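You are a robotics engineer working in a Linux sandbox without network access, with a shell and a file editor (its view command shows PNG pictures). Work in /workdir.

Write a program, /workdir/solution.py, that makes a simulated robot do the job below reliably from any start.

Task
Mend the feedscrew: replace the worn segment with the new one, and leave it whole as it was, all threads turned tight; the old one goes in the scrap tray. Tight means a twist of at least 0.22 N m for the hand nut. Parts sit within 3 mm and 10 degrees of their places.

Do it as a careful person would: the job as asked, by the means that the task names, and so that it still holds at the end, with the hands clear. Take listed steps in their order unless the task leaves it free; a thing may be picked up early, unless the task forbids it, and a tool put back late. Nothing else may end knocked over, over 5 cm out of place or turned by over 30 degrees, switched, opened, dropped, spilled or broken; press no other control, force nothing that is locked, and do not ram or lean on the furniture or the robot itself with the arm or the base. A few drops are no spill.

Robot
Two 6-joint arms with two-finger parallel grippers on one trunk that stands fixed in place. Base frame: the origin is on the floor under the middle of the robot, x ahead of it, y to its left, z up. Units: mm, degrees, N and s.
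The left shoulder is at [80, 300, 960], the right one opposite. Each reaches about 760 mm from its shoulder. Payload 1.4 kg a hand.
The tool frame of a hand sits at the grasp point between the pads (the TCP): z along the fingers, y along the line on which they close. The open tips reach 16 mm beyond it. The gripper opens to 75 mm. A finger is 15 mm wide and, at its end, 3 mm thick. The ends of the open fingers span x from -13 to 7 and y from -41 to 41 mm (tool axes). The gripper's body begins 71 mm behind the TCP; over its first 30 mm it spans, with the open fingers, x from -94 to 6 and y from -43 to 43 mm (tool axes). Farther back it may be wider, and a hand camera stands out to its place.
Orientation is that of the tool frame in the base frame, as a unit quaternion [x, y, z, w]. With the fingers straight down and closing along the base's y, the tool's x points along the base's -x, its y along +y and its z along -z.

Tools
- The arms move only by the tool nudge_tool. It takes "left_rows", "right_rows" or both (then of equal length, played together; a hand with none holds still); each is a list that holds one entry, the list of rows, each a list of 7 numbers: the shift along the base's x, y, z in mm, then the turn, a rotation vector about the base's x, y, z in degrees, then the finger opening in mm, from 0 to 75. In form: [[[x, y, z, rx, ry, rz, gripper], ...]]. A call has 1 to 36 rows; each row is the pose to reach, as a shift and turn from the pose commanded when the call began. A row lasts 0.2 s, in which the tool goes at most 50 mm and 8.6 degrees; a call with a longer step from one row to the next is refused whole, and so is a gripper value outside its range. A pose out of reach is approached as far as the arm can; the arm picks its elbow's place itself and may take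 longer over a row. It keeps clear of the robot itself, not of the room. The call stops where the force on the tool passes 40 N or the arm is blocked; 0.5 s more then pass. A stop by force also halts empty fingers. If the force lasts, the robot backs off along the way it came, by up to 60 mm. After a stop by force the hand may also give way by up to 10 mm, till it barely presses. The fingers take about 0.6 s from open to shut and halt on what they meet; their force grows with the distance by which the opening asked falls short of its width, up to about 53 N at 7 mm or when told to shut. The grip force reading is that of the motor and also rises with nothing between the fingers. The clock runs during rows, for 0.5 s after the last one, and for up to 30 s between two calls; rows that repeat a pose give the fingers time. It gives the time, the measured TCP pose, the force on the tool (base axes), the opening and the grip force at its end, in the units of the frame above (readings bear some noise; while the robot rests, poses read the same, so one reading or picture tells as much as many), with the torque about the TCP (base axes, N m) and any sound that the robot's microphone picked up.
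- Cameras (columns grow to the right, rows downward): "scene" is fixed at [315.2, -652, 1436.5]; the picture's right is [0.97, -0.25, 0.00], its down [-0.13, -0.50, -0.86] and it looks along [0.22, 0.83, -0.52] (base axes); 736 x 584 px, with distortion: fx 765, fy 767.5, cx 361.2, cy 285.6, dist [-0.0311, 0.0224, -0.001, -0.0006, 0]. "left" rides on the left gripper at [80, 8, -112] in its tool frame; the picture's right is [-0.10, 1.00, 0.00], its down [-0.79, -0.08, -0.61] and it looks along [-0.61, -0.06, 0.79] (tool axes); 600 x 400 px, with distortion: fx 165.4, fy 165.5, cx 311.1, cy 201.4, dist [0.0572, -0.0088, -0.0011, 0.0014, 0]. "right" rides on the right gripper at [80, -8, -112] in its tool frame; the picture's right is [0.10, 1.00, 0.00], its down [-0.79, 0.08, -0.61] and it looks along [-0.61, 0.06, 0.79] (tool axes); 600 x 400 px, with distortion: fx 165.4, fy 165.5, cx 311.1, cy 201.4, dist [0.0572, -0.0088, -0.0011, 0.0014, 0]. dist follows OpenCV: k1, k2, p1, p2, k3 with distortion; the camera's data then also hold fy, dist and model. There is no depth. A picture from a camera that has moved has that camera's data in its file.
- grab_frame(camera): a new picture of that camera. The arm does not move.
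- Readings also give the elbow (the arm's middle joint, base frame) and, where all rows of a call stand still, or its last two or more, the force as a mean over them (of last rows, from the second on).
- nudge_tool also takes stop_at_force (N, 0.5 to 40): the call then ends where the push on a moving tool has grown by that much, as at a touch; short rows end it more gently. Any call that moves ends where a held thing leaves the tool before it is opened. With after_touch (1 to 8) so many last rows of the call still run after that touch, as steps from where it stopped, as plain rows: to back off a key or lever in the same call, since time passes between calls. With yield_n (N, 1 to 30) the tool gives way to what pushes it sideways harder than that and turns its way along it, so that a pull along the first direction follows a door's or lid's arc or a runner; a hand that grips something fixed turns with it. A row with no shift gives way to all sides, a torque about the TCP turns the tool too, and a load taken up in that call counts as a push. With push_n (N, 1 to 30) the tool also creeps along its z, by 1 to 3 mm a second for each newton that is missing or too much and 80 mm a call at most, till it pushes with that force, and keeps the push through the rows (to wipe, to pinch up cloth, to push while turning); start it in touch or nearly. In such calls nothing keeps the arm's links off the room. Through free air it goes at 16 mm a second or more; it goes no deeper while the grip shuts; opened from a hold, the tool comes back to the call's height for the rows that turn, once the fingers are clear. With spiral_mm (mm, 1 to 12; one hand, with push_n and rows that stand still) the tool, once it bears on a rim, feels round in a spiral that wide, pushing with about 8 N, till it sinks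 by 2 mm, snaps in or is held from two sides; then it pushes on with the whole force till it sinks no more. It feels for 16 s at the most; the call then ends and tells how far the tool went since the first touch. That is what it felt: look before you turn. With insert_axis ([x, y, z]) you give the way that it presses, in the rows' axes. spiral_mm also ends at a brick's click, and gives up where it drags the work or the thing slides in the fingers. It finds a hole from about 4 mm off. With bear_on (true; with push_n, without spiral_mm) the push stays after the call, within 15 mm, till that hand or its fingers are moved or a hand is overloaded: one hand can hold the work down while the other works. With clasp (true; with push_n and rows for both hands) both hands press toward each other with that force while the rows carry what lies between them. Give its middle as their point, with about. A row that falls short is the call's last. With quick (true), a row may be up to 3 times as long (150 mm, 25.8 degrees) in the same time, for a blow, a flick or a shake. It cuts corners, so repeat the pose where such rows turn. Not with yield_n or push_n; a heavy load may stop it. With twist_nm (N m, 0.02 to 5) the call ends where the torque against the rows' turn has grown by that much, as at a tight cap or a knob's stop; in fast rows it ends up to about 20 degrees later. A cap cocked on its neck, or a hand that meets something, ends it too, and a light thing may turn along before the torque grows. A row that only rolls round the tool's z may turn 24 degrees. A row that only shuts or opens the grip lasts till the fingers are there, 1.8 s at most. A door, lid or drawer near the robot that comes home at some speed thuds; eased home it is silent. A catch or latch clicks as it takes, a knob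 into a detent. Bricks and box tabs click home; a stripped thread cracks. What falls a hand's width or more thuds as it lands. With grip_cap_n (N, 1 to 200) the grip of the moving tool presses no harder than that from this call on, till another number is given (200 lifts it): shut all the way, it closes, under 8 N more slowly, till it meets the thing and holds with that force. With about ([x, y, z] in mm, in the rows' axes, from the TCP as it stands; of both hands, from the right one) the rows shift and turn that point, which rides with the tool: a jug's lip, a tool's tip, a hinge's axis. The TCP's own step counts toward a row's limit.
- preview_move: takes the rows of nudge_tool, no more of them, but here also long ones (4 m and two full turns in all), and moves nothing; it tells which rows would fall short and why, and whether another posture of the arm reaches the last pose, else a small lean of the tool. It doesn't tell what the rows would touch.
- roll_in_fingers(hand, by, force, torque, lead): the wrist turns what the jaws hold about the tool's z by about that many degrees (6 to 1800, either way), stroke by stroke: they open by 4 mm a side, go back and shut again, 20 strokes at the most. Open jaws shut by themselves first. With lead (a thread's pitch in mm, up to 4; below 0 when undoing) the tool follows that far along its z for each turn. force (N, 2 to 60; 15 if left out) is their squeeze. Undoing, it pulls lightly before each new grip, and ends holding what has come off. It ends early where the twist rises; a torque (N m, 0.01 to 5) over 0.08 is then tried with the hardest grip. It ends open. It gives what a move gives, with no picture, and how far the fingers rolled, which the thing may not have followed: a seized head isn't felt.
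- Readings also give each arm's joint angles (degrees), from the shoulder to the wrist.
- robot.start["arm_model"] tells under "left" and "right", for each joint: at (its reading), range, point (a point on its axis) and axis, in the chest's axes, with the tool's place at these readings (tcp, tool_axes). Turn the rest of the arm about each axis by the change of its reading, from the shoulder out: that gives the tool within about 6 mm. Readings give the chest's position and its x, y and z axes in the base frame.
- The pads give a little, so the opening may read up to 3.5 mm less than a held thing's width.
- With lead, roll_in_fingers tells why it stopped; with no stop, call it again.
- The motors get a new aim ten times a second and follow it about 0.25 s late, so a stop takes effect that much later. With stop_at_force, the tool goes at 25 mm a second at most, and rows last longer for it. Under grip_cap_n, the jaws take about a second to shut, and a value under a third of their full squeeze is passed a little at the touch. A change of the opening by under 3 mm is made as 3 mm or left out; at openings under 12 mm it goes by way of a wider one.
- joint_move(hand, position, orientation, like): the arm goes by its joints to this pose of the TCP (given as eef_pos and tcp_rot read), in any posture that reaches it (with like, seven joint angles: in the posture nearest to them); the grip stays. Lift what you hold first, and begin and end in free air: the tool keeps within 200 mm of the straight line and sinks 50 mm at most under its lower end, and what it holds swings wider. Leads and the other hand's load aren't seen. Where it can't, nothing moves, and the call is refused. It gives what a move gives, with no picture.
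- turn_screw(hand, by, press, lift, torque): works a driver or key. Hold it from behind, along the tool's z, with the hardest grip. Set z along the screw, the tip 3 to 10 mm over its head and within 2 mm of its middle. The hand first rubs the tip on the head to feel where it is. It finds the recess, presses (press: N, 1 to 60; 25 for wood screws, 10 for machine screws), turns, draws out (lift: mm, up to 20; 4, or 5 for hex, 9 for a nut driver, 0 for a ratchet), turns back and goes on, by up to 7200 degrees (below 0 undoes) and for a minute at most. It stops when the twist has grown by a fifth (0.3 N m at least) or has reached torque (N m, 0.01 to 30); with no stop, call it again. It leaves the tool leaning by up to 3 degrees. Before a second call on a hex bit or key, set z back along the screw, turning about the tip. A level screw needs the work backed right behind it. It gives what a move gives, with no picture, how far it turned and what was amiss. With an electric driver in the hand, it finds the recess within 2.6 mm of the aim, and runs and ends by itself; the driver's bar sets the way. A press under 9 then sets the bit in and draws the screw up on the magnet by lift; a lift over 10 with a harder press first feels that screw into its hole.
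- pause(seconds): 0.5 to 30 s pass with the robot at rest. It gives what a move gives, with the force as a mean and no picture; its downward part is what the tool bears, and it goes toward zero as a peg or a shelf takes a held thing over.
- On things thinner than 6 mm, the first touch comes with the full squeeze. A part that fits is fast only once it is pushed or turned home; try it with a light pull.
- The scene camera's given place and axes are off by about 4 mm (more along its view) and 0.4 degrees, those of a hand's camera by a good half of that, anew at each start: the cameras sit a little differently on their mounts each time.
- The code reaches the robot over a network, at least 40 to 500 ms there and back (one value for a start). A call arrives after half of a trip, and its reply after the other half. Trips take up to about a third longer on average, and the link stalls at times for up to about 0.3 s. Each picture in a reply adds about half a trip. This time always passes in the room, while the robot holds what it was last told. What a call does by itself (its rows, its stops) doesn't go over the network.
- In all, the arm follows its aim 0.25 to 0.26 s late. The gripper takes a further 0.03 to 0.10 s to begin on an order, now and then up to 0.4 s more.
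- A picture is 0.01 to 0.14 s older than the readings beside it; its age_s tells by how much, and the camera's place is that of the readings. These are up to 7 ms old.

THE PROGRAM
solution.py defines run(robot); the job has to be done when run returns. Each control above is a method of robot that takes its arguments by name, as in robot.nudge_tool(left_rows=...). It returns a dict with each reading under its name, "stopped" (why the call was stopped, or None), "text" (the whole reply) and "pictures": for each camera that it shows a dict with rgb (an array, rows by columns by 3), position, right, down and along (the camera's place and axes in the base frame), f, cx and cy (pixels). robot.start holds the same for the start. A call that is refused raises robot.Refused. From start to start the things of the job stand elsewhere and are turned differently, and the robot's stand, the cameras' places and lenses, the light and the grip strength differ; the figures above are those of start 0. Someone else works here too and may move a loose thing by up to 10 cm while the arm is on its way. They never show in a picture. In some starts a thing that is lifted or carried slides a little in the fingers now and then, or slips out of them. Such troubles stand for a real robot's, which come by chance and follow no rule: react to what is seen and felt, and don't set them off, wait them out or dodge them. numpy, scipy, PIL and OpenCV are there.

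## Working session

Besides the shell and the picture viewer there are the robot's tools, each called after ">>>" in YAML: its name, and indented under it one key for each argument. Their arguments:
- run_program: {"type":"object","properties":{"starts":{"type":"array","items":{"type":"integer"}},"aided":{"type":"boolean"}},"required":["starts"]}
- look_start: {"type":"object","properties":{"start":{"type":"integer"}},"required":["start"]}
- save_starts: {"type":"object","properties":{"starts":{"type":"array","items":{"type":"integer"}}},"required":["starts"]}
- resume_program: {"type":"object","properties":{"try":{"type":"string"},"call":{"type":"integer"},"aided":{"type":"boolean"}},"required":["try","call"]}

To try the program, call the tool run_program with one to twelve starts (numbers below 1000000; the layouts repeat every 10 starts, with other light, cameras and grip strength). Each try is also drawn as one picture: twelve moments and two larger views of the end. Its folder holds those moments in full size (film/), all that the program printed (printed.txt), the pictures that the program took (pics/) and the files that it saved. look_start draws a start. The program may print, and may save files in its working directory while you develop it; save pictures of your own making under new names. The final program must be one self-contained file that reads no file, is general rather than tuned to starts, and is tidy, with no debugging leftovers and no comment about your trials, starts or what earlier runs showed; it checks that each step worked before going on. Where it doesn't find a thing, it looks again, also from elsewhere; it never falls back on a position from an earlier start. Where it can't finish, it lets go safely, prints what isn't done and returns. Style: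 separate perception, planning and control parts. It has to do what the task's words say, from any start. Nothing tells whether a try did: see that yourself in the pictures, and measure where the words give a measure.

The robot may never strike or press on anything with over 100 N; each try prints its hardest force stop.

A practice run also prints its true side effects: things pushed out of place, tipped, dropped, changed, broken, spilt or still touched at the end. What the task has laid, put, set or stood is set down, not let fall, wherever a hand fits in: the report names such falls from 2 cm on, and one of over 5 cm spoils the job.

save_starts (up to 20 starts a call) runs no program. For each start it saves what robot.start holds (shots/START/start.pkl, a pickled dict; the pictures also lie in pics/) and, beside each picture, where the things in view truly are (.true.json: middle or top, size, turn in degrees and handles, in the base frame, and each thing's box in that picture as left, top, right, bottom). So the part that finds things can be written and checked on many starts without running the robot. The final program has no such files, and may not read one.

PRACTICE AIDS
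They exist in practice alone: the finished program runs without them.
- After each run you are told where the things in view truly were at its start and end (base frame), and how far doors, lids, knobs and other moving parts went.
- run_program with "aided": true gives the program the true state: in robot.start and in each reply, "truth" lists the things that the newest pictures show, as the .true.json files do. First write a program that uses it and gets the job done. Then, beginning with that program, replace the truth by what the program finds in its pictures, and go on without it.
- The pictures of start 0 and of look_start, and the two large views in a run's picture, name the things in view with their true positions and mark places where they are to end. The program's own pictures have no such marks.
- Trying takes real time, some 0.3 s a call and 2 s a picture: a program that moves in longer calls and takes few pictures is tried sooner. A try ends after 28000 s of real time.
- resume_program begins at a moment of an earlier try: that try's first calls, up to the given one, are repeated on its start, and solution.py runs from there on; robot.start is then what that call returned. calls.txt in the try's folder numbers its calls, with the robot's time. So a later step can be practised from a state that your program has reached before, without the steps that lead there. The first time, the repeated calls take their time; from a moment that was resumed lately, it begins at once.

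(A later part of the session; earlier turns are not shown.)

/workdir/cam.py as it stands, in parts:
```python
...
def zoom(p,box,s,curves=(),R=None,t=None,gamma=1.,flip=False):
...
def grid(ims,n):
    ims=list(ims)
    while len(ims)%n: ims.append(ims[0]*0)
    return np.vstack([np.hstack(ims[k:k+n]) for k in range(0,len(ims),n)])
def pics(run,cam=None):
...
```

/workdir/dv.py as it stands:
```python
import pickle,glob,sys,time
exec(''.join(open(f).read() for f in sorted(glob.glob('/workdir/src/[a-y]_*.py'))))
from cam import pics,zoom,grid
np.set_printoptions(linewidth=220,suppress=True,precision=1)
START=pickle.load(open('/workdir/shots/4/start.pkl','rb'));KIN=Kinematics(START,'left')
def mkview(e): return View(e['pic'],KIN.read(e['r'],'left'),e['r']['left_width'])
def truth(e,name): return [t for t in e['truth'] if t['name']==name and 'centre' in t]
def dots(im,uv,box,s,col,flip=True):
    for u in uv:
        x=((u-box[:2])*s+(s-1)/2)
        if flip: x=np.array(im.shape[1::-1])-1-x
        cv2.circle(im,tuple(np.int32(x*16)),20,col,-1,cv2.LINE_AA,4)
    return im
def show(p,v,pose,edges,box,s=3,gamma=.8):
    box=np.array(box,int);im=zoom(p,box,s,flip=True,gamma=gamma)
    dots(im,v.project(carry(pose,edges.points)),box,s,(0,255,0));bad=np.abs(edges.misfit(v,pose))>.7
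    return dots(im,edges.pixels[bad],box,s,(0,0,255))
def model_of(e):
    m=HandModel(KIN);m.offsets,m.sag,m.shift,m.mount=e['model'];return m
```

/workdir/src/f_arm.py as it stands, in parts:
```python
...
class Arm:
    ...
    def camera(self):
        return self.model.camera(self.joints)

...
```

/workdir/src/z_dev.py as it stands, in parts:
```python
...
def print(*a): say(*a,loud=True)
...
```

```bash
cd /workdir; cut -c1-190 runs/027_start32/trace.txt | grep -v "mandrel err"
```

```text
18@24 survey [2.1 0.9 3.2 1.4 1.3 1.  1.3 1.2 1.4] err [-1.3 -1.   0. ] yaw -1 tilt 0 [-0.  -0.3  0.1  1.2 -3.5 -1. ] new err [0.3 3.  0.7] yaw 177 tilt 180 tray err [-2.2 -4.8 -3.8] yaw -91
18@24 == 0 turn the new segment to face the hand
18@24 == 1 undo the hand nut
107@279 == 2 take off the hand nut
109@280  on shaft hand nut -0.5
114@288  shut hand nut True w 37.0 az -0 u 3.7 seen [-2.1 -1.   3.6] [ 0.  -1.7 -0. ]
122@302  let go table [491.3 369.4 761. ]
123@303 == 3 take off the end collar
125@307  on shaft end collar 0.0
130@315  shut end collar True w 36.0 az -0 u 3.7 seen [-0.9 -0.3  0.1] [ 0.1 -0.5  0. ]
139@330  let go table [382.3  64.  762.8]
140@332 == 4 take off the segment 4
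142@336  on shaft segment 4 0.0
146@342  shut segment 4 True w 52.5 az -20 u 16.2 seen [ 1.9 -0.3 -2.6] [ 1.8 -0.4  2.6]
156@359  let go table [559.6 300.6 763.6]
157@361 == 5 take off the segment 3
159@365  on shaft segment 3 0.0
163@371  shut segment 3 True w 52.8 az -20 u 16.3 seen [ 1.2 -0.4 -1.8] [0.3 0.1 0.4]
175@392  let go table [570.4 132.7 762.3]
176@394 == 6 put the worn segment in the scrap tray
178@399  on shaft worn segment 0.0
183@407  shut worn segment True w 52.8 az -21 u 16.2 seen [ 0.3 -0.1 -2.6] [-0.9  1.1 -0.3]
193@425  look scrap tray True [503.7  -8. ] err [-4.3 -5.   1.2] yaw -90 tilt 0
197@431  let go tray [498.4  -6.2 766.8]
200@435 == 7 put on the new segment
202@441  look new segment True [329.8 331.2] err [-1.2  1.2  0.9] yaw 178 tilt 180
206@446  shut new segment True w 52.5 az 52 u 5.0 seen [-1.2 -0.6  1.4] [ 1.6  1.5 -0.2]
209@451  grip change [-0.6 -0.1  0.6] [ 1.  -0.5  0.7] sh 0.85 err [-3.3  0.5  0. ] yaw 178 tilt 179
238@528  let go stack [416.4 218.9 814.9]
239@529  put on lag 1.4 [('man', 826, -58), ('seg', 782, -58), ('seg', 810, 121)]
241@532  on shaft new segment 0.0
241@532 == 8 put on the segment 3
243@537  look segment 3 True [572.1 131.7] err [-5.9 -5.3  1.2] yaw 2 tilt 0
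249@547  shut segment 3 True w 52.8 az 10 u 15.6 seen [-0.3 -0.4 -0.5] [-2.9  1.2 -3.8]
252@554  grip change [ 0.8  0.1 -1.4] [-0.6  2.  -1.4] sh 0.73 err [-1.6  1.6 -0.1] yaw 2 tilt 1
273@607  let go stack [419.2 223.8 846.6]
274@609  put on lag 0.6 [('man', 826, -58), ('seg', 782, -58), ('seg', 810, 121), ('seg', 839, -61)]
276@611  on shaft segment 3 0.0
276@611 == 9 put on the segment 4
278@616  look segment 4 True [559.6 301.1] err [-2.4 -1.9  0.6] yaw -0 tilt 0
282@622  shut segment 4 True w 52.8 az -0 u 16.1 seen [ 0.6 -0.3 -0.4] [-2.6  1.7 -3.4]
285@628  grip change [-1.1 -0.   1.2] [ 3.  -0.8  3.5] sh 0.60 err [-2.1  0.4  0.7] yaw -0 tilt 1
301@668  let go stack [416.  221.3 875.3]
302@670  put on lag 1.4 [('man', 826, -58), ('seg', 782, -58), ('seg', 810, 121), ('seg', 839, -61), ('seg', 867, -59)]
304@671  on shaft segment 4 0.0
304@671 == 10 put on the end collar
306@676  look end collar True [384.2  63.5] err [-5.8 -1.5  2.6] yaw 171 tilt 0
310@681  shut end collar True w 35.6 az -0 u 4.2 seen [-0.6 -0.2  1.1] [ 0.5 -1.2  0. ]
313@686  grip change [-0.7 -0.2  1.2] [-0.2 -0.2 -0. ] sh 0.72 err [-1.2  2.6  0.3] yaw 171 tilt 1
324@712  let go stack [420.5 220.9 902.9]
325@713  put on lag 0.3 [('man', 826, -58), ('seg', 782, -58), ('seg', 810, 121), ('seg', 839, -61), ('seg', 867, -59), ('end', 889, -57)]
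327@715  on shaft end collar 0.0
327@715 == 11 put on the hand nut
329@719  look hand nut True [495.  369.4] err [ 2.  -0.6 -2.1] yaw -111 tilt 0
333@724  shut hand nut True w 37.0 az 0 u 7.8 seen [-2.5 -0.9  1.3] [-0.1 -3.1 -0. ]
336@730  grip change [ 0.1 -0.1  0.5] [0.  0.6 0. ] sh 0.64 err [ 0.5  0.5 -1.6] yaw -111 tilt 0
344@747  let go stack [422.4 220.2 924. ]
345@749  put on lag -2.0 [('man', 826, -58), ('seg', 782, -58), ('seg', 810, 121), ('seg', 839, -61), ('seg', 867, -59), ('end', 889, -56), ('han', 917, 179)]
347@750  on shaft hand nut -0.5
347@750 == 12 tighten the hand nut
429@1029   ! stopped in row 4 (left hand): the torque grew by the amount asked; the commanded []
436@1039  pull up True 2.9 0.44 157.3
441@1046  on shaft hand nut -8.0
443@1048 DONE
443@1048 end cpu 20
```

View /workdir/runs/027_start32/film.png

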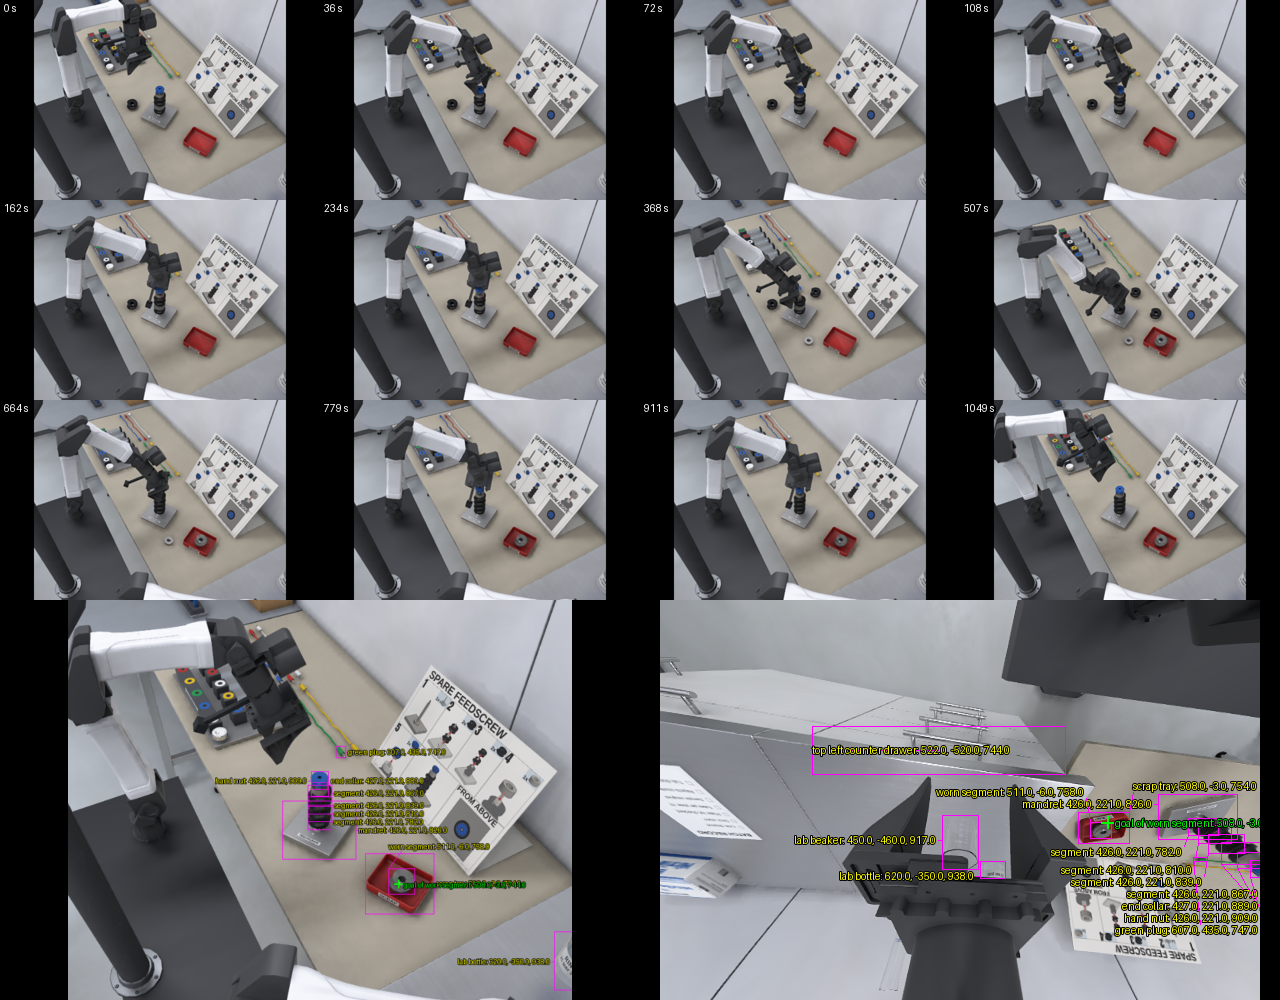

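```bash
cd /workdir; python - <<'E'
from dv import *
import json
for k in range(20):
    T=json.load(open(glob.glob(f'shots/{k}/pics/*scene.true.json')[0]));T=T if isinstance(T,list) else T.get('things',T)
    print(k,[(t['yaw'],t['tilt']) for t in T if t['name']=='segment' and t['centre'][2]<760],end=' ')
print();print([t for t in T if 'goal' in str(t)][:3]);print([t for t in T if t['name']=='segment'][:1])
P={e['n']:e for e in pics('027_start32')};ims=[]
for n in (202,243,278):
    e=P[n];v=mkview(e);cam=model_of(e).camera(v.joints)
    ims.append(zoom(e['pic'],(265,50,365,150),4,flip=True,gamma=.6))
for n in (241,304,441):
    ims.append(zoom(P[n]['pic'],(215,20,415,220),2,flip=True,gamma=.6))
cv2.imwrite('v/a.png',grid(ims,3))
E
```

```text
0 [(-58.0, 0)] 1 [(-64.0, 0)] 2 [(175.0, 180)] 3 [(-33.0, 0)] 4 [(-40.0, 0)] 5 [(-62.0, 0)] 6 [(-76.0, 0)] 7 [(-28.0, 0)] 8 [(-43.0, 0)] 9 [(-74.0, 0)] 10 [(-58.0, 0)] 11 [(-64.0, 0)] 12 [(175.0, 180)] 13 [(-33.0, 0)] 14 [(-40.0, 0)] 15 [(-62.0, 0)] 16 [(-76.0, 0)] 17 [(-28.0, 0)] 18 [(-43.0, 0)] 19 [(-74.0, 0)] 
[]
[{'name': 'segment', 'centre': [486.0, 59.0, 782.0], 'size': [54.0, 54.0, 28.0], 'yaw': -53.0, 'tilt': 0, 'foot_top_z': [768.0, 796.0], 'box': [390, 306, 422, 325]}]
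```

View /workdir/v/a.png

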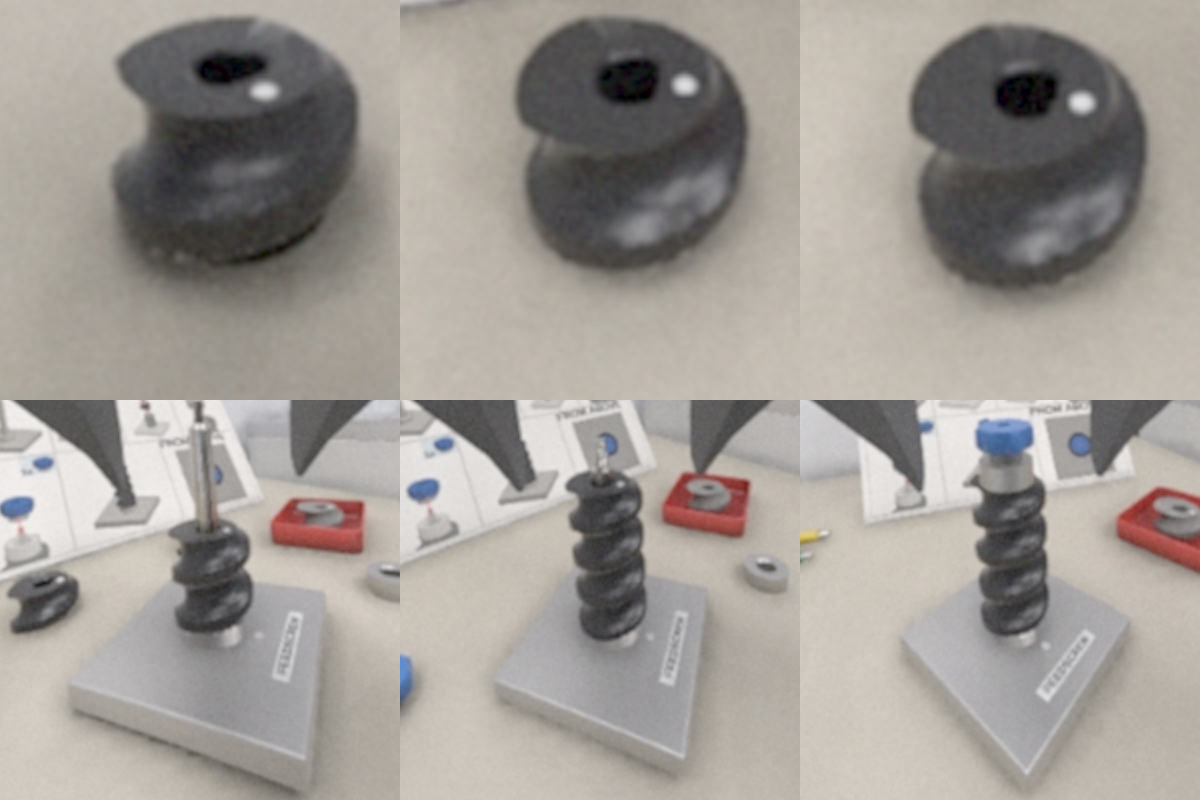

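>>> run_program:
  starts: [30,31,33,34,35,36,37,38,39]
  aided: true

```text
start 30: the program ran to its end; ended at 1088 s after 442 calls; force stops 0; side effects: none; picture: runs/028_start30/film.png
truly, at the start (base frame, mm): mandrel middle [530.0, 226.0, 826.0], turned -134.0 degrees; segment middle [530.0, 226.0, 782.0], turned -134.0 degrees; segment middle [516.0, 381.0, 754.0], turned -58.0 degrees; segment middle [530.0, 226.0, 839.0], turned -134.0 degrees; segment middle [530.0, 226.0, 867.0], turned -134.0 degrees; end collar middle [530.0, 226.0, 889.0], turned -134.0 degrees; hand nut middle [530.0, 226.0, 909.0], turned -134.0 degrees; worn segment middle [530.0, 226.0, 810.0], turned -134.0 degrees; scrap tray top [606.0, -64.0, 744.0], turned -53.0 degrees; lab beaker middle [550.0, -460.0, 917.0], turned -90.0 degrees; green plug middle [707.0, 435.0, 747.0], turned -180.0 degrees; yellow plug middle [749.0, 427.0, 747.0], turned 0.0 degrees; top left counter drawer middle [622.0, -520.0, 744.0], slid to 0.0 (shut 0.0, open 445.0); scrap tray middle [606.0, -64.0, 754.0], turned -53.0 degrees; lab bottle middle [720.0, -350.0, 938.0], turned -90.0 degrees
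truly, at the end (base frame, mm): mandrel middle [530.0, 225.0, 826.0], turned -134.0 degrees; segment middle [530.0, 225.0, 782.0], turned -135.0 degrees; segment middle [530.0, 225.0, 810.0], turned -135.0 degrees; segment middle [530.0, 225.0, 839.0], turned -136.0 degrees; segment middle [530.0, 225.0, 867.0], turned -136.0 degrees; end collar middle [530.0, 225.0, 889.0], turned -135.0 degrees; hand nut middle [530.0, 225.0, 909.0], turned 68.0 degrees; worn segment middle [605.0, -67.0, 758.0], turned -153.0 degrees; scrap tray top [606.0, -64.0, 744.0], turned -53.0 degrees; lab beaker middle [550.0, -460.0, 917.0], turned -90.0 degrees; cap middle [720.0, -350.0, 999.0], turned -90.0 degrees; lab bottle middle [720.0, -350.0, 938.0], turned -90.0 degrees
truly, parts that move: top left counter drawer slides from 0 (shut) to 445 (open) mm: 0 at the start, 0 to 0 on the way, 0 at the end
197@446  look scrap tray False [608.5 -64.1] err [ 2.5 -0.1 -2.9] yaw -91 tilt 0
435@1078  pull up True 3.5 0.46 157.3
442@1088 DONE

start 31: the program ran to its end; ended at 1049 s after 446 calls; force stops 0; side effects: none; picture: runs/028_start31/film.png
truly, at the start (base frame, mm): mandrel middle [517.0, 212.0, 826.0], turned -93.0 degrees; segment middle [517.0, 212.0, 782.0], turned -93.0 degrees; segment middle [536.0, 382.0, 754.0], turned -64.0 degrees; segment middle [517.0, 212.0, 839.0], turned -93.0 degrees; segment middle [517.0, 212.0, 867.0], turned -93.0 degrees; end collar middle [517.0, 212.0, 889.0], turned -93.0 degrees; hand nut middle [517.0, 212.0, 909.0], turned -93.0 degrees; worn segment middle [517.0, 212.0, 810.0], turned -93.0 degrees; scrap tray top [621.0, 6.0, 744.0], turned -83.0 degrees; lab beaker middle [550.0, -460.0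, 917.0], turned -90.0 degrees; green plug middle [707.0, 435.0, 747.0], turned -180.0 degrees; scrap tray middle [621.0, 6.0, 754.0], turned -83.0 degrees; yellow plug middle [749.0, 427.0, 747.0], turned 0.0 degrees; top left counter drawer middle [622.0, -520.0, 744.0], slid to 0.0 (shut 0.0, open 445.0); lab bottle middle [720.0, -350.0, 938.0], turned -90.0 degrees
truly, at the end (base frame, mm): mandrel middle [517.0, 212.0, 826.0], turned -94.0 degrees; segment middle [518.0, 212.0, 782.0], turned -94.0 degrees; segment middle [517.0, 212.0, 810.0], turned -95.0 degrees; segment middle [518.0, 212.0, 839.0], turned -94.0 degrees; segment middle [518.0, 213.0, 867.0], turned -94.0 degrees; end collar middle [518.0, 212.0, 889.0], turned -93.0 degrees; hand nut middle [517.0, 212.0, 909.0], turned -132.0 degrees; worn segment middle [620.0, 3.0, 758.0], turned -140.0 degrees; scrap tray top [620.0, 6.0, 744.0], turned -83.0 degrees; lab beaker middle [550.0, -460.0, 917.0], turned -90.0 degrees; cap middle [720.0, -350.0, 999.0], turned -90.0 degrees; lab bottle middle [720.0, -350.0, 938.0], turned -90.0 degrees
truly, parts that move: top left counter drawer slides from 0 (shut) to 445 (open) mm: 0 at the start, 0 to 0 on the way, 0 at the end
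439@1039  pull up True 2.7 0.51 157.3
446@1048 DONE

start 33: the program ran to its end; ended at 92 s after 52 calls; force stops 3, the hardest at 40 N; side effects: none; picture: runs/028_start33/film.png
truly, at the start (base frame, mm): mandrel middle [482.0, 56.0, 826.0], turned -77.0 degrees; segment middle [482.0, 56.0, 782.0], turned -77.0 degrees; segment middle [330.0, 147.0, 754.0], turned -33.0 degrees; segment middle [482.0, 56.0, 839.0], turned -77.0 degrees; segment middle [482.0, 56.0, 867.0], turned -77.0 degrees; end collar middle [482.0, 56.0, 889.0], turned -77.0 degrees; hand nut middle [482.0, 56.0, 909.0], turned -77.0 degrees; worn segment middle [482.0, 56.0, 810.0], turned -77.0 degrees; scrap tray top [538.0, -131.0, 744.0], turned -61.0 degrees; scrap tray middle [538.0, -131.0, 754.0], turned -61.0 degrees; green plug middle [607.0, 385.0, 747.0], turned -180.0 degrees; yellow plug middle [649.0, 377.0, 747.0], turned 0.0 degrees; lab beaker middle [450.0, -510.0, 917.0], turned -90.0 degrees; lab bottle middle [620.0, -400.0, 938.0], turned -90.0 degrees; cap middle [620.0, -400.0, 999.0], turned -90.0 degrees; top left counter drawer middle [522.0, -570.0, 744.0], slid to 0.0 (shut 0.0, open 445.0)
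truly, at the end (base frame, mm): mandrel middle [482.0, 56.0, 826.0], turned -77.0 degrees; segment middle [482.0, 56.0, 782.0], turned -77.0 degrees; segment middle [330.0, 147.0, 754.0], turned -33.0 degrees; segment middle [482.0, 56.0, 839.0], turned -77.0 degrees; segment middle [482.0, 55.0, 867.0], turned -77.0 degrees; end collar middle [482.0, 55.0, 889.0], turned -77.0 degrees; hand nut middle [482.0, 56.0, 909.0], turned -80.0 degrees; worn segment middle [482.0, 56.0, 810.0], turned -77.0 degrees; scrap tray top [538.0, -131.0, 744.0], turned -61.0 degrees; scrap tray middle [538.0, -131.0, 754.0], turned -61.0 degrees; leaflet middle [764.0, 29.0, 873.0], turned -90.0 degrees; lab beaker middle [450.0, -510.0, 917.0], turned -90.0 degrees; cap middle [620.0, -400.0, 999.0], turned -90.0 degrees; lab bottle middle [620.0, -400.0, 938.0], turned -90.0 degrees; green plug middle [607.0, 385.0, 747.0], turned -180.0 degrees; yellow plug middle [649.0, 377.0, 747.0], turned 0.0 degrees
truly, parts that move: top left counter drawer slides from 0 (shut) to 445 (open) mm: 0 at the start, 0 to 0 on the way, 0 at the end
24@42  look new segment False [582.1 -17.1] err [100.1 -73.1 -27.8] yaw 122 tilt 0
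26@47  look new segment False [582.1 -17.1] err [100.1 -73.1 -27.8] yaw 122 tilt 0
29@54   ! stopped in row 1 (left hand): the force on the tool passed its limit at 40 N (th ["left hand out of reach, approached as far as the arm can: row 1 (row 1: the a
29@54 Trouble: the hand does not get to its place.
30@55   ! None ['stops so far: 1, the hardest at 40 N']
31@58   ! None ['stops so far: 1, the hardest at 40 N']
32@59   ! None ['stops so far: 1, the hardest at 40 N']
33@59  look new segment False [582.1 -17.1] err [100.1 -73.1 -27.8] yaw 122 tilt 0
34@64   ! None ['stops so far: 1, the hardest at 40 N']
35@64  look new segment False [582.1 -17.1] err [100.1 -73.1 -27.8] yaw 122 tilt 0
36@67   ! None ['stops so far: 1, the hardest at 40 N']
37@68   ! stopped in row 4 (left hand): the force on the tool passed its limit at 40 N (th ['stops so far: 2, the hardest at 40 N']
37@68 Trouble: the hand does not get to its place.
38@70   ! None ['stops so far: 2, the hardest at 40 N']
39@72   ! None ['stops so far: 2, the hardest at 40 N']
40@73   ! None ['stops so far: 2, the hardest at 40 N']
41@73  look new segment False [582.1 -17.1] err [100.1 -73.1 -27.8] yaw 122 tilt 0
42@78   ! None ['stops so far: 2, the hardest at 40 N']
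43@78  look new segment False [582.1 -17.1] err [100.1 -73.1 -27.8] yaw 122 tilt 0
44@82   ! None ['stops so far: 2, the hardest at 40 N']
45@83   ! None ['stops so far: 2, the hardest at 40 N']
46@84   ! None ["left hand out of reach, approached as far as the arm can: row 1 (row 1: the arm can't take that pose from this posture; short by 3", 'stops so far: 2, th
46@84 Trouble: the hand does not get to its place.
47@85   ! None ['stops so far: 2, the hardest at 40 N']
48@87   ! None ['stops so far: 2, the hardest at 40 N']
49@89   ! None ['stops so far: 2, the hardest at 40 N']
50@90   ! stopped in row 4 (left hand): the force on the tool passed its limit at 40 N (th ['stops so far: 3, the hardest at 40 N']
50@90 Trouble: the hand does not get to its place.
51@91   ! None ['stops so far: 3, the hardest at 40 N']
51@91 Trouble: a pose is out of reach.
52@92   ! None ['stops so far: 3, the hardest at 40 N']
52@92 Trouble: a pose is out of reach.
52@92 GAVE UP at turn the new segment to face the hand

start 34: the program ran to its end; ended at 1337 s after 555 calls; force stops 0; side effects: none; picture: runs/028_start34/film.png
truly, at the start (base frame, mm): mandrel middle [517.0, 151.0, 826.0], turned -110.0 degrees; segment middle [517.0, 151.0, 782.0], turned -110.0 degrees; segment middle [347.0, 271.0, 754.0], turned -40.0 degrees; segment middle [517.0, 151.0, 839.0], turned -110.0 degrees; segment middle [517.0, 151.0, 867.0], turned -110.0 degrees; end collar middle [517.0, 151.0, 889.0], turned -110.0 degrees; hand nut middle [517.0, 151.0, 909.0], turned -110.0 degrees; worn segment middle [517.0, 151.0, 810.0], turned -110.0 degrees; scrap tray top [567.0, -25.0, 744.0], turned -86.0 degrees; green plug middle [607.0, 385.0, 747.0], turned -180.0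 degrees; lab bottle middle [620.0, -400.0, 938.0], turned -90.0 degrees; lab beaker middle [450.0, -510.0, 917.0], turned -90.0 degrees; yellow plug middle [649.0, 377.0, 747.0], turned 0.0 degrees; scrap tray middle [567.0, -25.0, 754.0], turned -86.0 degrees; cap middle [620.0, -400.0, 999.0], turned -90.0 degrees; top left counter drawer middle [522.0, -570.0, 744.0], slid to 0.0 (shut 0.0, open 445.0)
truly, at the end (base frame, mm): mandrel middle [517.0, 151.0, 826.0], turned -110.0 degrees; segment middle [517.0, 151.0, 782.0], turned -110.0 degrees; segment middle [517.0, 151.0, 810.0], turned 70.0 degrees; segment middle [517.0, 151.0, 839.0], turned -111.0 degrees; segment middle [517.0, 151.0, 867.0], turned -112.0 degrees; end collar middle [517.0, 150.0, 889.0], turned -110.0 degrees; hand nut middle [517.0, 151.0, 909.0], turned -150.0 degrees; worn segment middle [568.0, -28.0, 758.0], turned -138.0 degrees; scrap tray top [567.0, -25.0, 744.0], turned -86.0 degrees; lab beaker middle [450.0, -510.0, 917.0], turned -90.0 degrees; cap middle [620.0, -400.0, 999.0], turned -90.0 degrees; lab bottle middle [620.0, -400.0, 938.0], turned -90.0 degrees; green plug middle [607.0, 385.0, 747.0], turned -180.0 degrees
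truly, parts that move: top left counter drawer slides from 0 (shut) to 445 (open) mm: 0 at the start, 0 to 0 on the way, 0 at the end
223@532   ! stopped in row 6 (left hand): the held thing left the tool; the commanded pose i []
223@532 Trouble: the new segment slipped out of the fingers.
316@744 Trouble: the segment 3 does not go down the shaft.
548@1327  pull up True 3.5 0.45 157.3
555@1337 DONE

start 35: the program ran to its end; ended at 694 s after 307 calls; force stops 0; side effects: screw segment worn is still touched; picture: runs/028_start35/film.png
truly, at the start (base frame, mm): mandrel middle [493.0, 38.0, 826.0], turned -124.0 degrees; segment middle [493.0, 38.0, 782.0], turned -124.0 degrees; segment middle [376.0, 230.0, 754.0], turned -62.0 degrees; segment middle [493.0, 38.0, 839.0], turned -124.0 degrees; segment middle [493.0, 38.0, 867.0], turned -124.0 degrees; end collar middle [493.0, 38.0, 889.0], turned -124.0 degrees; hand nut middle [493.0, 38.0, 909.0], turned -124.0 degrees; worn segment middle [493.0, 38.0, 810.0], turned -124.0 degrees; scrap tray top [556.0, -192.0, 744.0], turned -59.0 degrees; green plug middle [657.0, 335.0, 747.0], turned -180.0 degrees; scrap tray middle [556.0, -192.0, 754.0], turned -59.0 degrees; lab beaker middle [500.0, -560.0, 917.0], turned -90.0 degrees; yellow plug middle [699.0, 327.0, 747.0], turned 0.0 degrees; lab bottle middle [670.0, -450.0, 938.0], turned -90.0 degrees; cap middle [670.0, -450.0, 999.0], turned -90.0 degrees; top left counter drawer middle [572.0, -620.0, 744.0], slid to 0.0 (shut 0.0, open 445.0)
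truly, at the end (base frame, mm): mandrel middle [487.0, 38.0, 826.0], turned -128.0 degrees; segment middle [487.0, 38.0, 782.0], turned -128.0 degrees; segment middle [376.0, 230.0, 754.0], turned -62.0 degrees; segment middle [583.0, 159.0, 754.0], turned -124.0 degrees; segment middle [409.0, -87.0, 754.0], turned -156.0 degrees; end collar middle [371.0, 121.0, 748.0], turned -124.0 degrees; hand nut middle [491.0, 208.0, 752.0], turned 136.0 degrees; worn segment middle [463.0, 298.0, 818.0], turned -123.0 degrees; scrap tray top [556.0, -192.0, 744.0], turned -59.0 degrees; green plug middle [657.0, 335.0, 747.0], turned -180.0 degrees; yellow plug middle [699.0, 327.0, 747.0], turned 0.0 degrees; lab beaker middle [500.0, -560.0, 917.0], turned -90.0 degrees; cap middle [670.0, -450.0, 999.0], turned -90.0 degrees; scrap tray middle [556.0, -192.0, 754.0], turned -59.0 degrees; lab bottle middle [670.0, -450.0, 938.0], turned -90.0 degrees; leaflet middle [805.0, 58.0, 873.0], turned -89.0 degrees
truly, parts that move: top left counter drawer slides from 0 (shut) to 445 (open) mm: 0 at the start, 0 to 0 on the way, 0 at the end
180@450 Trouble: the segment 3 sticks on the shaft.
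232@562 Trouble: the scrap tray is out of reach.
247@589 Trouble: the scrap tray is out of reach.
263@618 Trouble: the scrap tray is out of reach.
278@648 Trouble: the scrap tray is out of reach.
293@672 Trouble: the scrap tray is out of reach.
307@693 Trouble: the scrap tray is out of reach.
307@693 GAVE UP at put the worn segment in the scrap tray

start 36: the program ran to its end; ended at 1226 s after 534 calls; force stops 0; side effects: none; picture: runs/028_start36/film.png
truly, at the start (base frame, mm): mandrel middle [498.0, 225.0, 826.0], turned -102.0 degrees; segment middle [498.0, 225.0, 782.0], turned -102.0 degrees; segment middle [523.0, 367.0, 754.0], turned -76.0 degrees; segment middle [498.0, 225.0, 839.0], turned -102.0 degrees; segment middle [498.0, 225.0, 867.0], turned -102.0 degrees; end collar middle [498.0, 225.0, 889.0], turned -102.0 degrees; hand nut middle [498.0, 225.0, 909.0], turned -102.0 degrees; worn segment middle [498.0, 225.0, 810.0], turned -102.0 degrees; scrap tray top [508.0, 44.0, 744.0], turned -89.0 degrees; lab beaker middle [450.0, -460.0, 917.0], turned -90.0 degrees; cap middle [620.0, -350.0, 999.0], turned -90.0 degrees; lab bottle middle [620.0, -350.0, 938.0], turned -90.0 degrees; top left counter drawer middle [522.0, -520.0, 744.0], slid to 0.0 (shut 0.0, open 445.0); scrap tray middle [508.0, 44.0, 754.0], turned -89.0 degrees; green plug middle [607.0, 435.0, 747.0], turned -180.0 degrees
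truly, at the end (base frame, mm): mandrel middle [498.0, 225.0, 826.0], turned -102.0 degrees; segment middle [498.0, 226.0, 782.0], turned -102.0 degrees; segment middle [498.0, 225.0, 810.0], turned -100.0 degrees; segment middle [498.0, 225.0, 839.0], turned -104.0 degrees; segment middle [497.0, 225.0, 867.0], turned -105.0 degrees; end collar middle [498.0, 225.0, 889.0], turned -102.0 degrees; hand nut middle [498.0, 225.0, 909.0], turned 105.0 degrees; worn segment middle [509.0, 42.0, 758.0], turned -153.0 degrees; scrap tray top [508.0, 44.0, 744.0], turned -89.0 degrees; lab beaker middle [450.0, -460.0, 917.0], turned -90.0 degrees; cap middle [620.0, -350.0, 999.0], turned -90.0 degrees; scrap tray middle [508.0, 44.0, 754.0], turned -89.0 degrees; lab bottle middle [620.0, -350.0, 938.0], turned -90.0 degrees; top left counter drawer middle [522.0, -520.0, 744.0], slid to 0.0 (shut 0.0, open 445.0); green plug middle [607.0, 435.0, 747.0], turned -180.0 degrees
truly, parts that move: top left counter drawer slides from 0 (shut) to 445 (open) mm: 0 at the start, 0 to 0 on the way, 0 at the end
226@501 Trouble: the new segment does not go down the shaft.
302@672   ! stopped in row 6 (left hand): the held thing left the tool; the commanded pose i []
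302@672 Trouble: the segment 3 slipped out of the fingers.
527@1216  pull up True 3.0 0.51 157.3
534@1226 DONE

start 37: the program ran to its end; ended at 1069 s after 431 calls; force stops 0; side effects: none; picture: runs/028_start37/film.png
truly, at the start (base frame, mm): mandrel middle [514.0, 114.0, 826.0], turned -38.0 degrees; segment middle [514.0, 114.0, 782.0], turned -38.0 degrees; segment middle [340.0, 171.0, 754.0], turned -28.0 degrees; segment middle [514.0, 114.0, 839.0], turned -38.0 degrees; segment middle [514.0, 114.0, 867.0], turned -38.0 degrees; end collar middle [514.0, 114.0, 889.0], turned -38.0 degrees; hand nut middle [514.0, 114.0, 909.0], turned -38.0 degrees; worn segment middle [514.0, 114.0, 810.0], turned -38.0 degrees; scrap tray top [527.0, -98.0, 744.0], turned -125.0 degrees; lab beaker middle [450.0, -460.0, 917.0], turned -90.0 degrees; cap middle [620.0, -350.0, 999.0], turned -90.0 degrees; top left counter drawer middle [522.0, -520.0, 744.0], slid to 0.0 (shut 0.0, open 445.0); lab bottle middle [620.0, -350.0, 938.0], turned -90.0 degrees; green plug middle [607.0, 435.0, 747.0], turned -180.0 degrees
truly, at the end (base frame, mm): mandrel middle [514.0, 114.0, 826.0], turned -38.0 degrees; segment middle [514.0, 114.0, 782.0], turned -38.0 degrees; segment middle [515.0, 114.0, 810.0], turned -42.0 degrees; segment middle [514.0, 114.0, 839.0], turned -34.0 degrees; segment middle [514.0, 114.0, 867.0], turned -41.0 degrees; end collar middle [514.0, 114.0, 889.0], turned -38.0 degrees; hand nut middle [514.0, 114.0, 909.0], turned 173.0 degrees; worn segment middle [527.0, -99.0, 758.0], turned -50.0 degrees; scrap tray top [527.0, -98.0, 744.0], turned -125.0 degrees; lab beaker middle [450.0, -460.0, 917.0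], turned -90.0 degrees; cap middle [620.0, -350.0, 999.0], turned -90.0 degrees; top left counter drawer middle [522.0, -520.0, 744.0], slid to 0.0 (shut 0.0, open 445.0); lab bottle middle [620.0, -350.0, 938.0], turned -90.0 degrees; green plug middle [607.0, 435.0, 747.0], turned -180.0 degrees
truly, parts that move: top left counter drawer slides from 0 (shut) to 445 (open) mm: 0 at the start, 0 to 0 on the way, 0 at the end
424@1058  pull up True 2.8 0.47 157.3
431@1069 DONE

start 38: the program ran to its end; ended at 544 s after 242 calls; force stops 0; side effects: none; picture: runs/028_start38/film.png
truly, at the start (base frame, mm): mandrel middle [495.0, 71.0, 826.0], turned -120.0 degrees; segment middle [495.0, 71.0, 782.0], turned -120.0 degrees; segment middle [435.0, 284.0, 754.0], turned -43.0 degrees; segment middle [495.0, 71.0, 839.0], turned -120.0 degrees; segment middle [495.0, 71.0, 867.0], turned -120.0 degrees; end collar middle [495.0, 71.0, 889.0], turned -120.0 degrees; hand nut middle [495.0, 71.0, 909.0], turned -120.0 degrees; worn segment middle [495.0, 71.0, 810.0], turned -120.0 degrees; scrap tray top [590.0, -153.0, 744.0], turned -67.0 degrees; green plug middle [657.0, 335.0, 747.0], turned -180.0 degrees; lab beaker middle [500.0, -560.0, 917.0], turned -90.0 degrees; yellow plug middle [699.0, 327.0, 747.0], turned 0.0 degrees; scrap tray middle [590.0, -153.0, 754.0], turned -67.0 degrees; lab bottle middle [670.0, -450.0, 938.0], turned -90.0 degrees; top left counter drawer middle [572.0, -620.0, 744.0], slid to 0.0 (shut 0.0, open 445.0); leak tester middle [469.0, 708.0, 768.0], turned -90.0 degrees
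truly, at the end (base frame, mm): mandrel middle [493.0, 71.0, 826.0], turned -122.0 degrees; segment middle [493.0, 71.0, 782.0], turned -122.0 degrees; segment middle [435.0, 284.0, 754.0], turned -43.0 degrees; segment middle [608.0, 182.0, 754.0], turned -119.0 degrees; segment middle [379.0, 178.0, 754.0], turned -129.0 degrees; end collar middle [368.0, -42.0, 748.0], turned -140.0 degrees; hand nut middle [516.0, 227.0, 752.0], turned 129.0 degrees; worn segment middle [586.0, -154.0, 758.0], turned -143.0 degrees; scrap tray top [587.0, -156.0, 744.0], turned -66.0 degrees; scrap tray middle [587.0, -156.0, 754.0], turned -66.0 degrees; leaflet middle [803.0, 65.0, 873.0], turned -89.0 degrees; lab beaker middle [500.0, -560.0, 917.0], turned -90.0 degrees; lab bottle middle [670.0, -450.0, 938.0], turned -90.0 degrees
truly, parts that move: top left counter drawer slides from 0 (shut) to 445 (open) mm: 0 at the start, 0 to 0 on the way, 0 at the end
204@471 Trouble: the worn segment sticks on the shaft.
238@539 Trouble: a pose is out of reach.
239@540 Trouble: a pose is out of reach.
240@541 Trouble: a pose is out of reach.
241@542 Trouble: a pose is out of reach.
242@544 Trouble: a pose is out of reach.
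242@544 GAVE UP at put the worn segment in the scrap tray

start 39: the program ran to its end; ended at 1113 s after 518 calls; force stops 0; side effects: none; picture: runs/028_start39/film.png
truly, at the start (base frame, mm): mandrel middle [486.0, 59.0, 826.0], turned -53.0 degrees; segment middle [486.0, 59.0, 782.0], turned -53.0 degrees; segment middle [384.0, 207.0, 754.0], turned -74.0 degrees; segment middle [486.0, 59.0, 839.0], turned -53.0 degrees; segment middle [486.0, 59.0, 867.0], turned -53.0 degrees; end collar middle [486.0, 59.0, 889.0], turned -53.0 degrees; hand nut middle [486.0, 59.0, 909.0], turned -53.0 degrees; worn segment middle [486.0, 59.0, 810.0], turned -53.0 degrees; scrap tray top [464.0, -129.0, 744.0], turned -127.0 degrees; scrap tray middle [464.0, -129.0, 754.0], turned -127.0 degrees; green plug middle [607.0, 335.0, 747.0], turned -180.0 degrees; yellow plug middle [649.0, 327.0, 747.0], turned 0.0 degrees; lab bottle middle [620.0, -450.0, 938.0], turned -90.0 degrees; lab beaker middle [450.0, -560.0, 917.0], turned -90.0 degrees; cap middle [620.0, -450.0, 999.0], turned -90.0 degrees; top left counter drawer middle [522.0, -620.0, 744.0], slid to 0.0 (shut 0.0, open 445.0)
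truly, at the end (base frame, mm): mandrel middle [486.0, 59.0, 826.0], turned -53.0 degrees; segment middle [486.0, 60.0, 782.0], turned -53.0 degrees; segment middle [486.0, 59.0, 810.0], turned -55.0 degrees; segment middle [486.0, 59.0, 839.0], turned -59.0 degrees; segment middle [485.0, 59.0, 867.0], turned -55.0 degrees; end collar middle [486.0, 60.0, 889.0], turned -54.0 degrees; hand nut middle [486.0, 59.0, 909.0], turned 150.0 degrees; worn segment middle [465.0, -132.0, 758.0], turned -71.0 degrees; scrap tray top [464.0, -129.0, 744.0], turned -127.0 degrees; lab beaker middle [450.0, -560.0, 917.0], turned -90.0 degrees; cap middle [620.0, -450.0, 999.0], turned -90.0 degrees; lab bottle middle [620.0, -450.0, 938.0], turned -90.0 degrees; scrap tray middle [464.0, -129.0, 754.0], turned -127.0 degrees; green plug middle [607.0, 335.0, 747.0], turned -180.0 degrees; yellow plug middle [649.0, 327.0, 747.0], turned 0.0 degrees
truly, parts that move: top left counter drawer slides from 0 (shut) to 445 (open) mm: 0 at the start, 0 to 0 on the way, 0 at the end
213@444   ! stopped in row 6 (left hand): the held thing left the tool; the commanded pose i []
213@444 Trouble: the new segment slipped out of the fingers.
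344@701 Trouble: the end collar does not sit in its place.
511@1104  pull up True 3.6 0.47 157.3
518@1113 DONE
```

```bash
cd /workdir
for s in 34 36 39; do echo "--- $s"; grep -B4 -A7 "Trouble" runs/028_start$s/trace.txt | grep -v "mandrel err\|^--" | cut -c1-150; done
```

```text
--- 34
213@510 == 7 put on the new segment
215@515  look new segment True [344.9 270.8] err [-2.1 -0.2  2.2] yaw -1 tilt 0
222@529  shut new segment True w 52.5 az 52 u 6.7 seen [-1.3 -0.3  1.2] [2.2 1.3 1.2]
223@532   ! stopped in row 6 (left hand): the held thing left the tool; the commanded pose i []
223@532 Trouble: the new segment slipped out of the fingers.
230@543  on shaft new segment None
232@547  look new segment True [428.3 184.7] err [-2.7  1.7  1.7] yaw -179 tilt 180
234@550  look new segment True [429.  181.9] err [-2.  -1.1  2.6] yaw -178 tilt 180
241@563  shut new segment True w 52.8 az 0 u 14.9 seen [-2.1 -0.4  0.7] [3.6 2.1 2.9]
290@677  look segment 3 True [600.3 299.8] err [-2.7  1.8  2.3] yaw 1 tilt 0
294@683  shut segment 3 True w 52.8 az 0 u 8.4 seen [ 0.2 -0.  -0.3] [-2.7  1.1 -3.7]
297@690  grip change [-1.1 -0.8 -1.2] [ 3.9 -0.7  0.5] sh 0.67 err [-2.   2.5 -1.5] yaw 3 tilt 4
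316@744 Trouble: the segment 3 does not go down the shaft.
325@768  let go stack [517.2 152.5 898.8]
329@773  on shaft segment 3 0.0
333@780  shut segment 3 True w 52.1 az 15 u 8.3 seen [ 3.6 -0.1 -5.8] [ 1.4 -2.2  3.3]
345@803  let go table [601.4 299.5 759.6]
348@806  look segment 3 True [601.4 302.5] err [-1.6  2.5  3.2] yaw 1 tilt 0
355@820  shut segment 3 True w 52.5 az -0 u 8.2 seen [ 0.8  0.  -0.6] [-3.1  1.1 -4.4]
--- 36
201@442  look new segment True [521.1 368.7] err [-1.9  1.7  2.2] yaw 0 tilt 0
208@454  shut new segment True w 52.6 az 15 u 7.8 seen [-0.8  0.1  0.1] [0.7 1.9 0.2]
211@460  grip change [-1.9 -0.9 -0.6] [ 3.8 -0.9 -0.5] sh 0.73 err [-2.4  1.3 -2.1] yaw 0 tilt 4
226@501 Trouble: the new segment does not go down the shaft.
243@539  let go table [364.2 299.5 762.1]
247@544  look new segment True [367.7 300.2] err [-2.3  0.2  2.3] yaw -0 tilt 0
251@549  shut new segment True w 52.1 az 5 u 8.1 seen [-3.7 -0.2  1.7] [ 2.3  1.  -0.3]
254@553  grip change [-0.7 -0.2  0.7] [ 0.7 -0.5  0. ] sh 0.80 err [-5.7 -0.4 -1.6] yaw -1 tilt 2
292@658  let go stack [484.5 226.4 812.4]
293@660  put on lag 0.2 [('man', 826, -102), ('seg', 782, -102), ('seg', 810, -100)]
295@661 == 8 put on the segment 3
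297@665  look segment 3 True [357.9  -1.4] err [-3.1 -0.4  4.4] yaw -0 tilt 0
301@670  shut segment 3 True w 52.6 az 1 u 8.4 seen [ 0.1  0.1 -1.1] [-0.4 -0.1 -1.9]
302@672   ! stopped in row 6 (left hand): the held thing left the tool; the commanded pose i []
302@672 Trouble: the segment 3 slipped out of the fingers.
309@682  on shaft segment 3 None
311@686  look segment 3 True [360.2 -29.7] err [-2.8 -0.7  3. ] yaw 1 tilt 0
313@689  look segment 3 True [359.6 -29.1] err [-3.4 -0.1  4.6] yaw 0 tilt 0
317@694  shut segment 3 True w 52.3 az 15 u 7.9 seen [-0.4 -0.1 -1.3] [-1.3  0.6 -3.7]
--- 39
206@435  look new segment True [380.7 207.4] err [-3.3  0.4  0.9] yaw 2 tilt 0
208@436  look new segment True [380.3 207.3] err [-3.7  0.3  0.9] yaw 2 tilt 0
212@441  shut new segment True w 52.8 az -31 u 16.2 seen [-1.3 -0.2  0.9] [6.9 2.7 6.3]
213@444   ! stopped in row 6 (left hand): the held thing left the tool; the commanded pose i []
213@444 Trouble: the new segment slipped out of the fingers.
220@454  on shaft new segment None
222@457  look new segment True [414.9 241.6] err [-3.1  0.6  2.1] yaw 2 tilt 0
224@460  look new segment True [415.5 242.3] err [-2.5  1.3  0.5] yaw 1 tilt 0
231@472  shut new segment True w 52.8 az -31 u 16.5 seen [-2.  -0.2  0.7] [3.7 2.2 3.5]
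341@698  let go stack [478.6  59.8 900.2]
342@700  put on lag -0.0 [('man', 826, -53), ('seg', 782, -53), ('seg', 810, -55), ('seg', 839, -59), ('seg', 867, -54), ('end', 889, -53)]
344@701  on shaft end collar 27.0
344@701 Trouble: the end collar does not sit in its place.
347@703  on shaft end collar 0.0
352@711  shut end collar True w 36.6 az -0 u 16.0 seen [-1.9 -0.2 -0.3] [-0.  -0.7 -0. ]
361@724  let go table [491.8 232.5 759.7]
364@727  look end collar True [496.6 232.4] err [-1.4 -0.6  1.1] yaw 123 tilt 0
371@740  shut end collar True w 36.4 az -0 u 6.4 seen [-0.9 -0.   0.2] [-0.1 -0.2  0. ]
```

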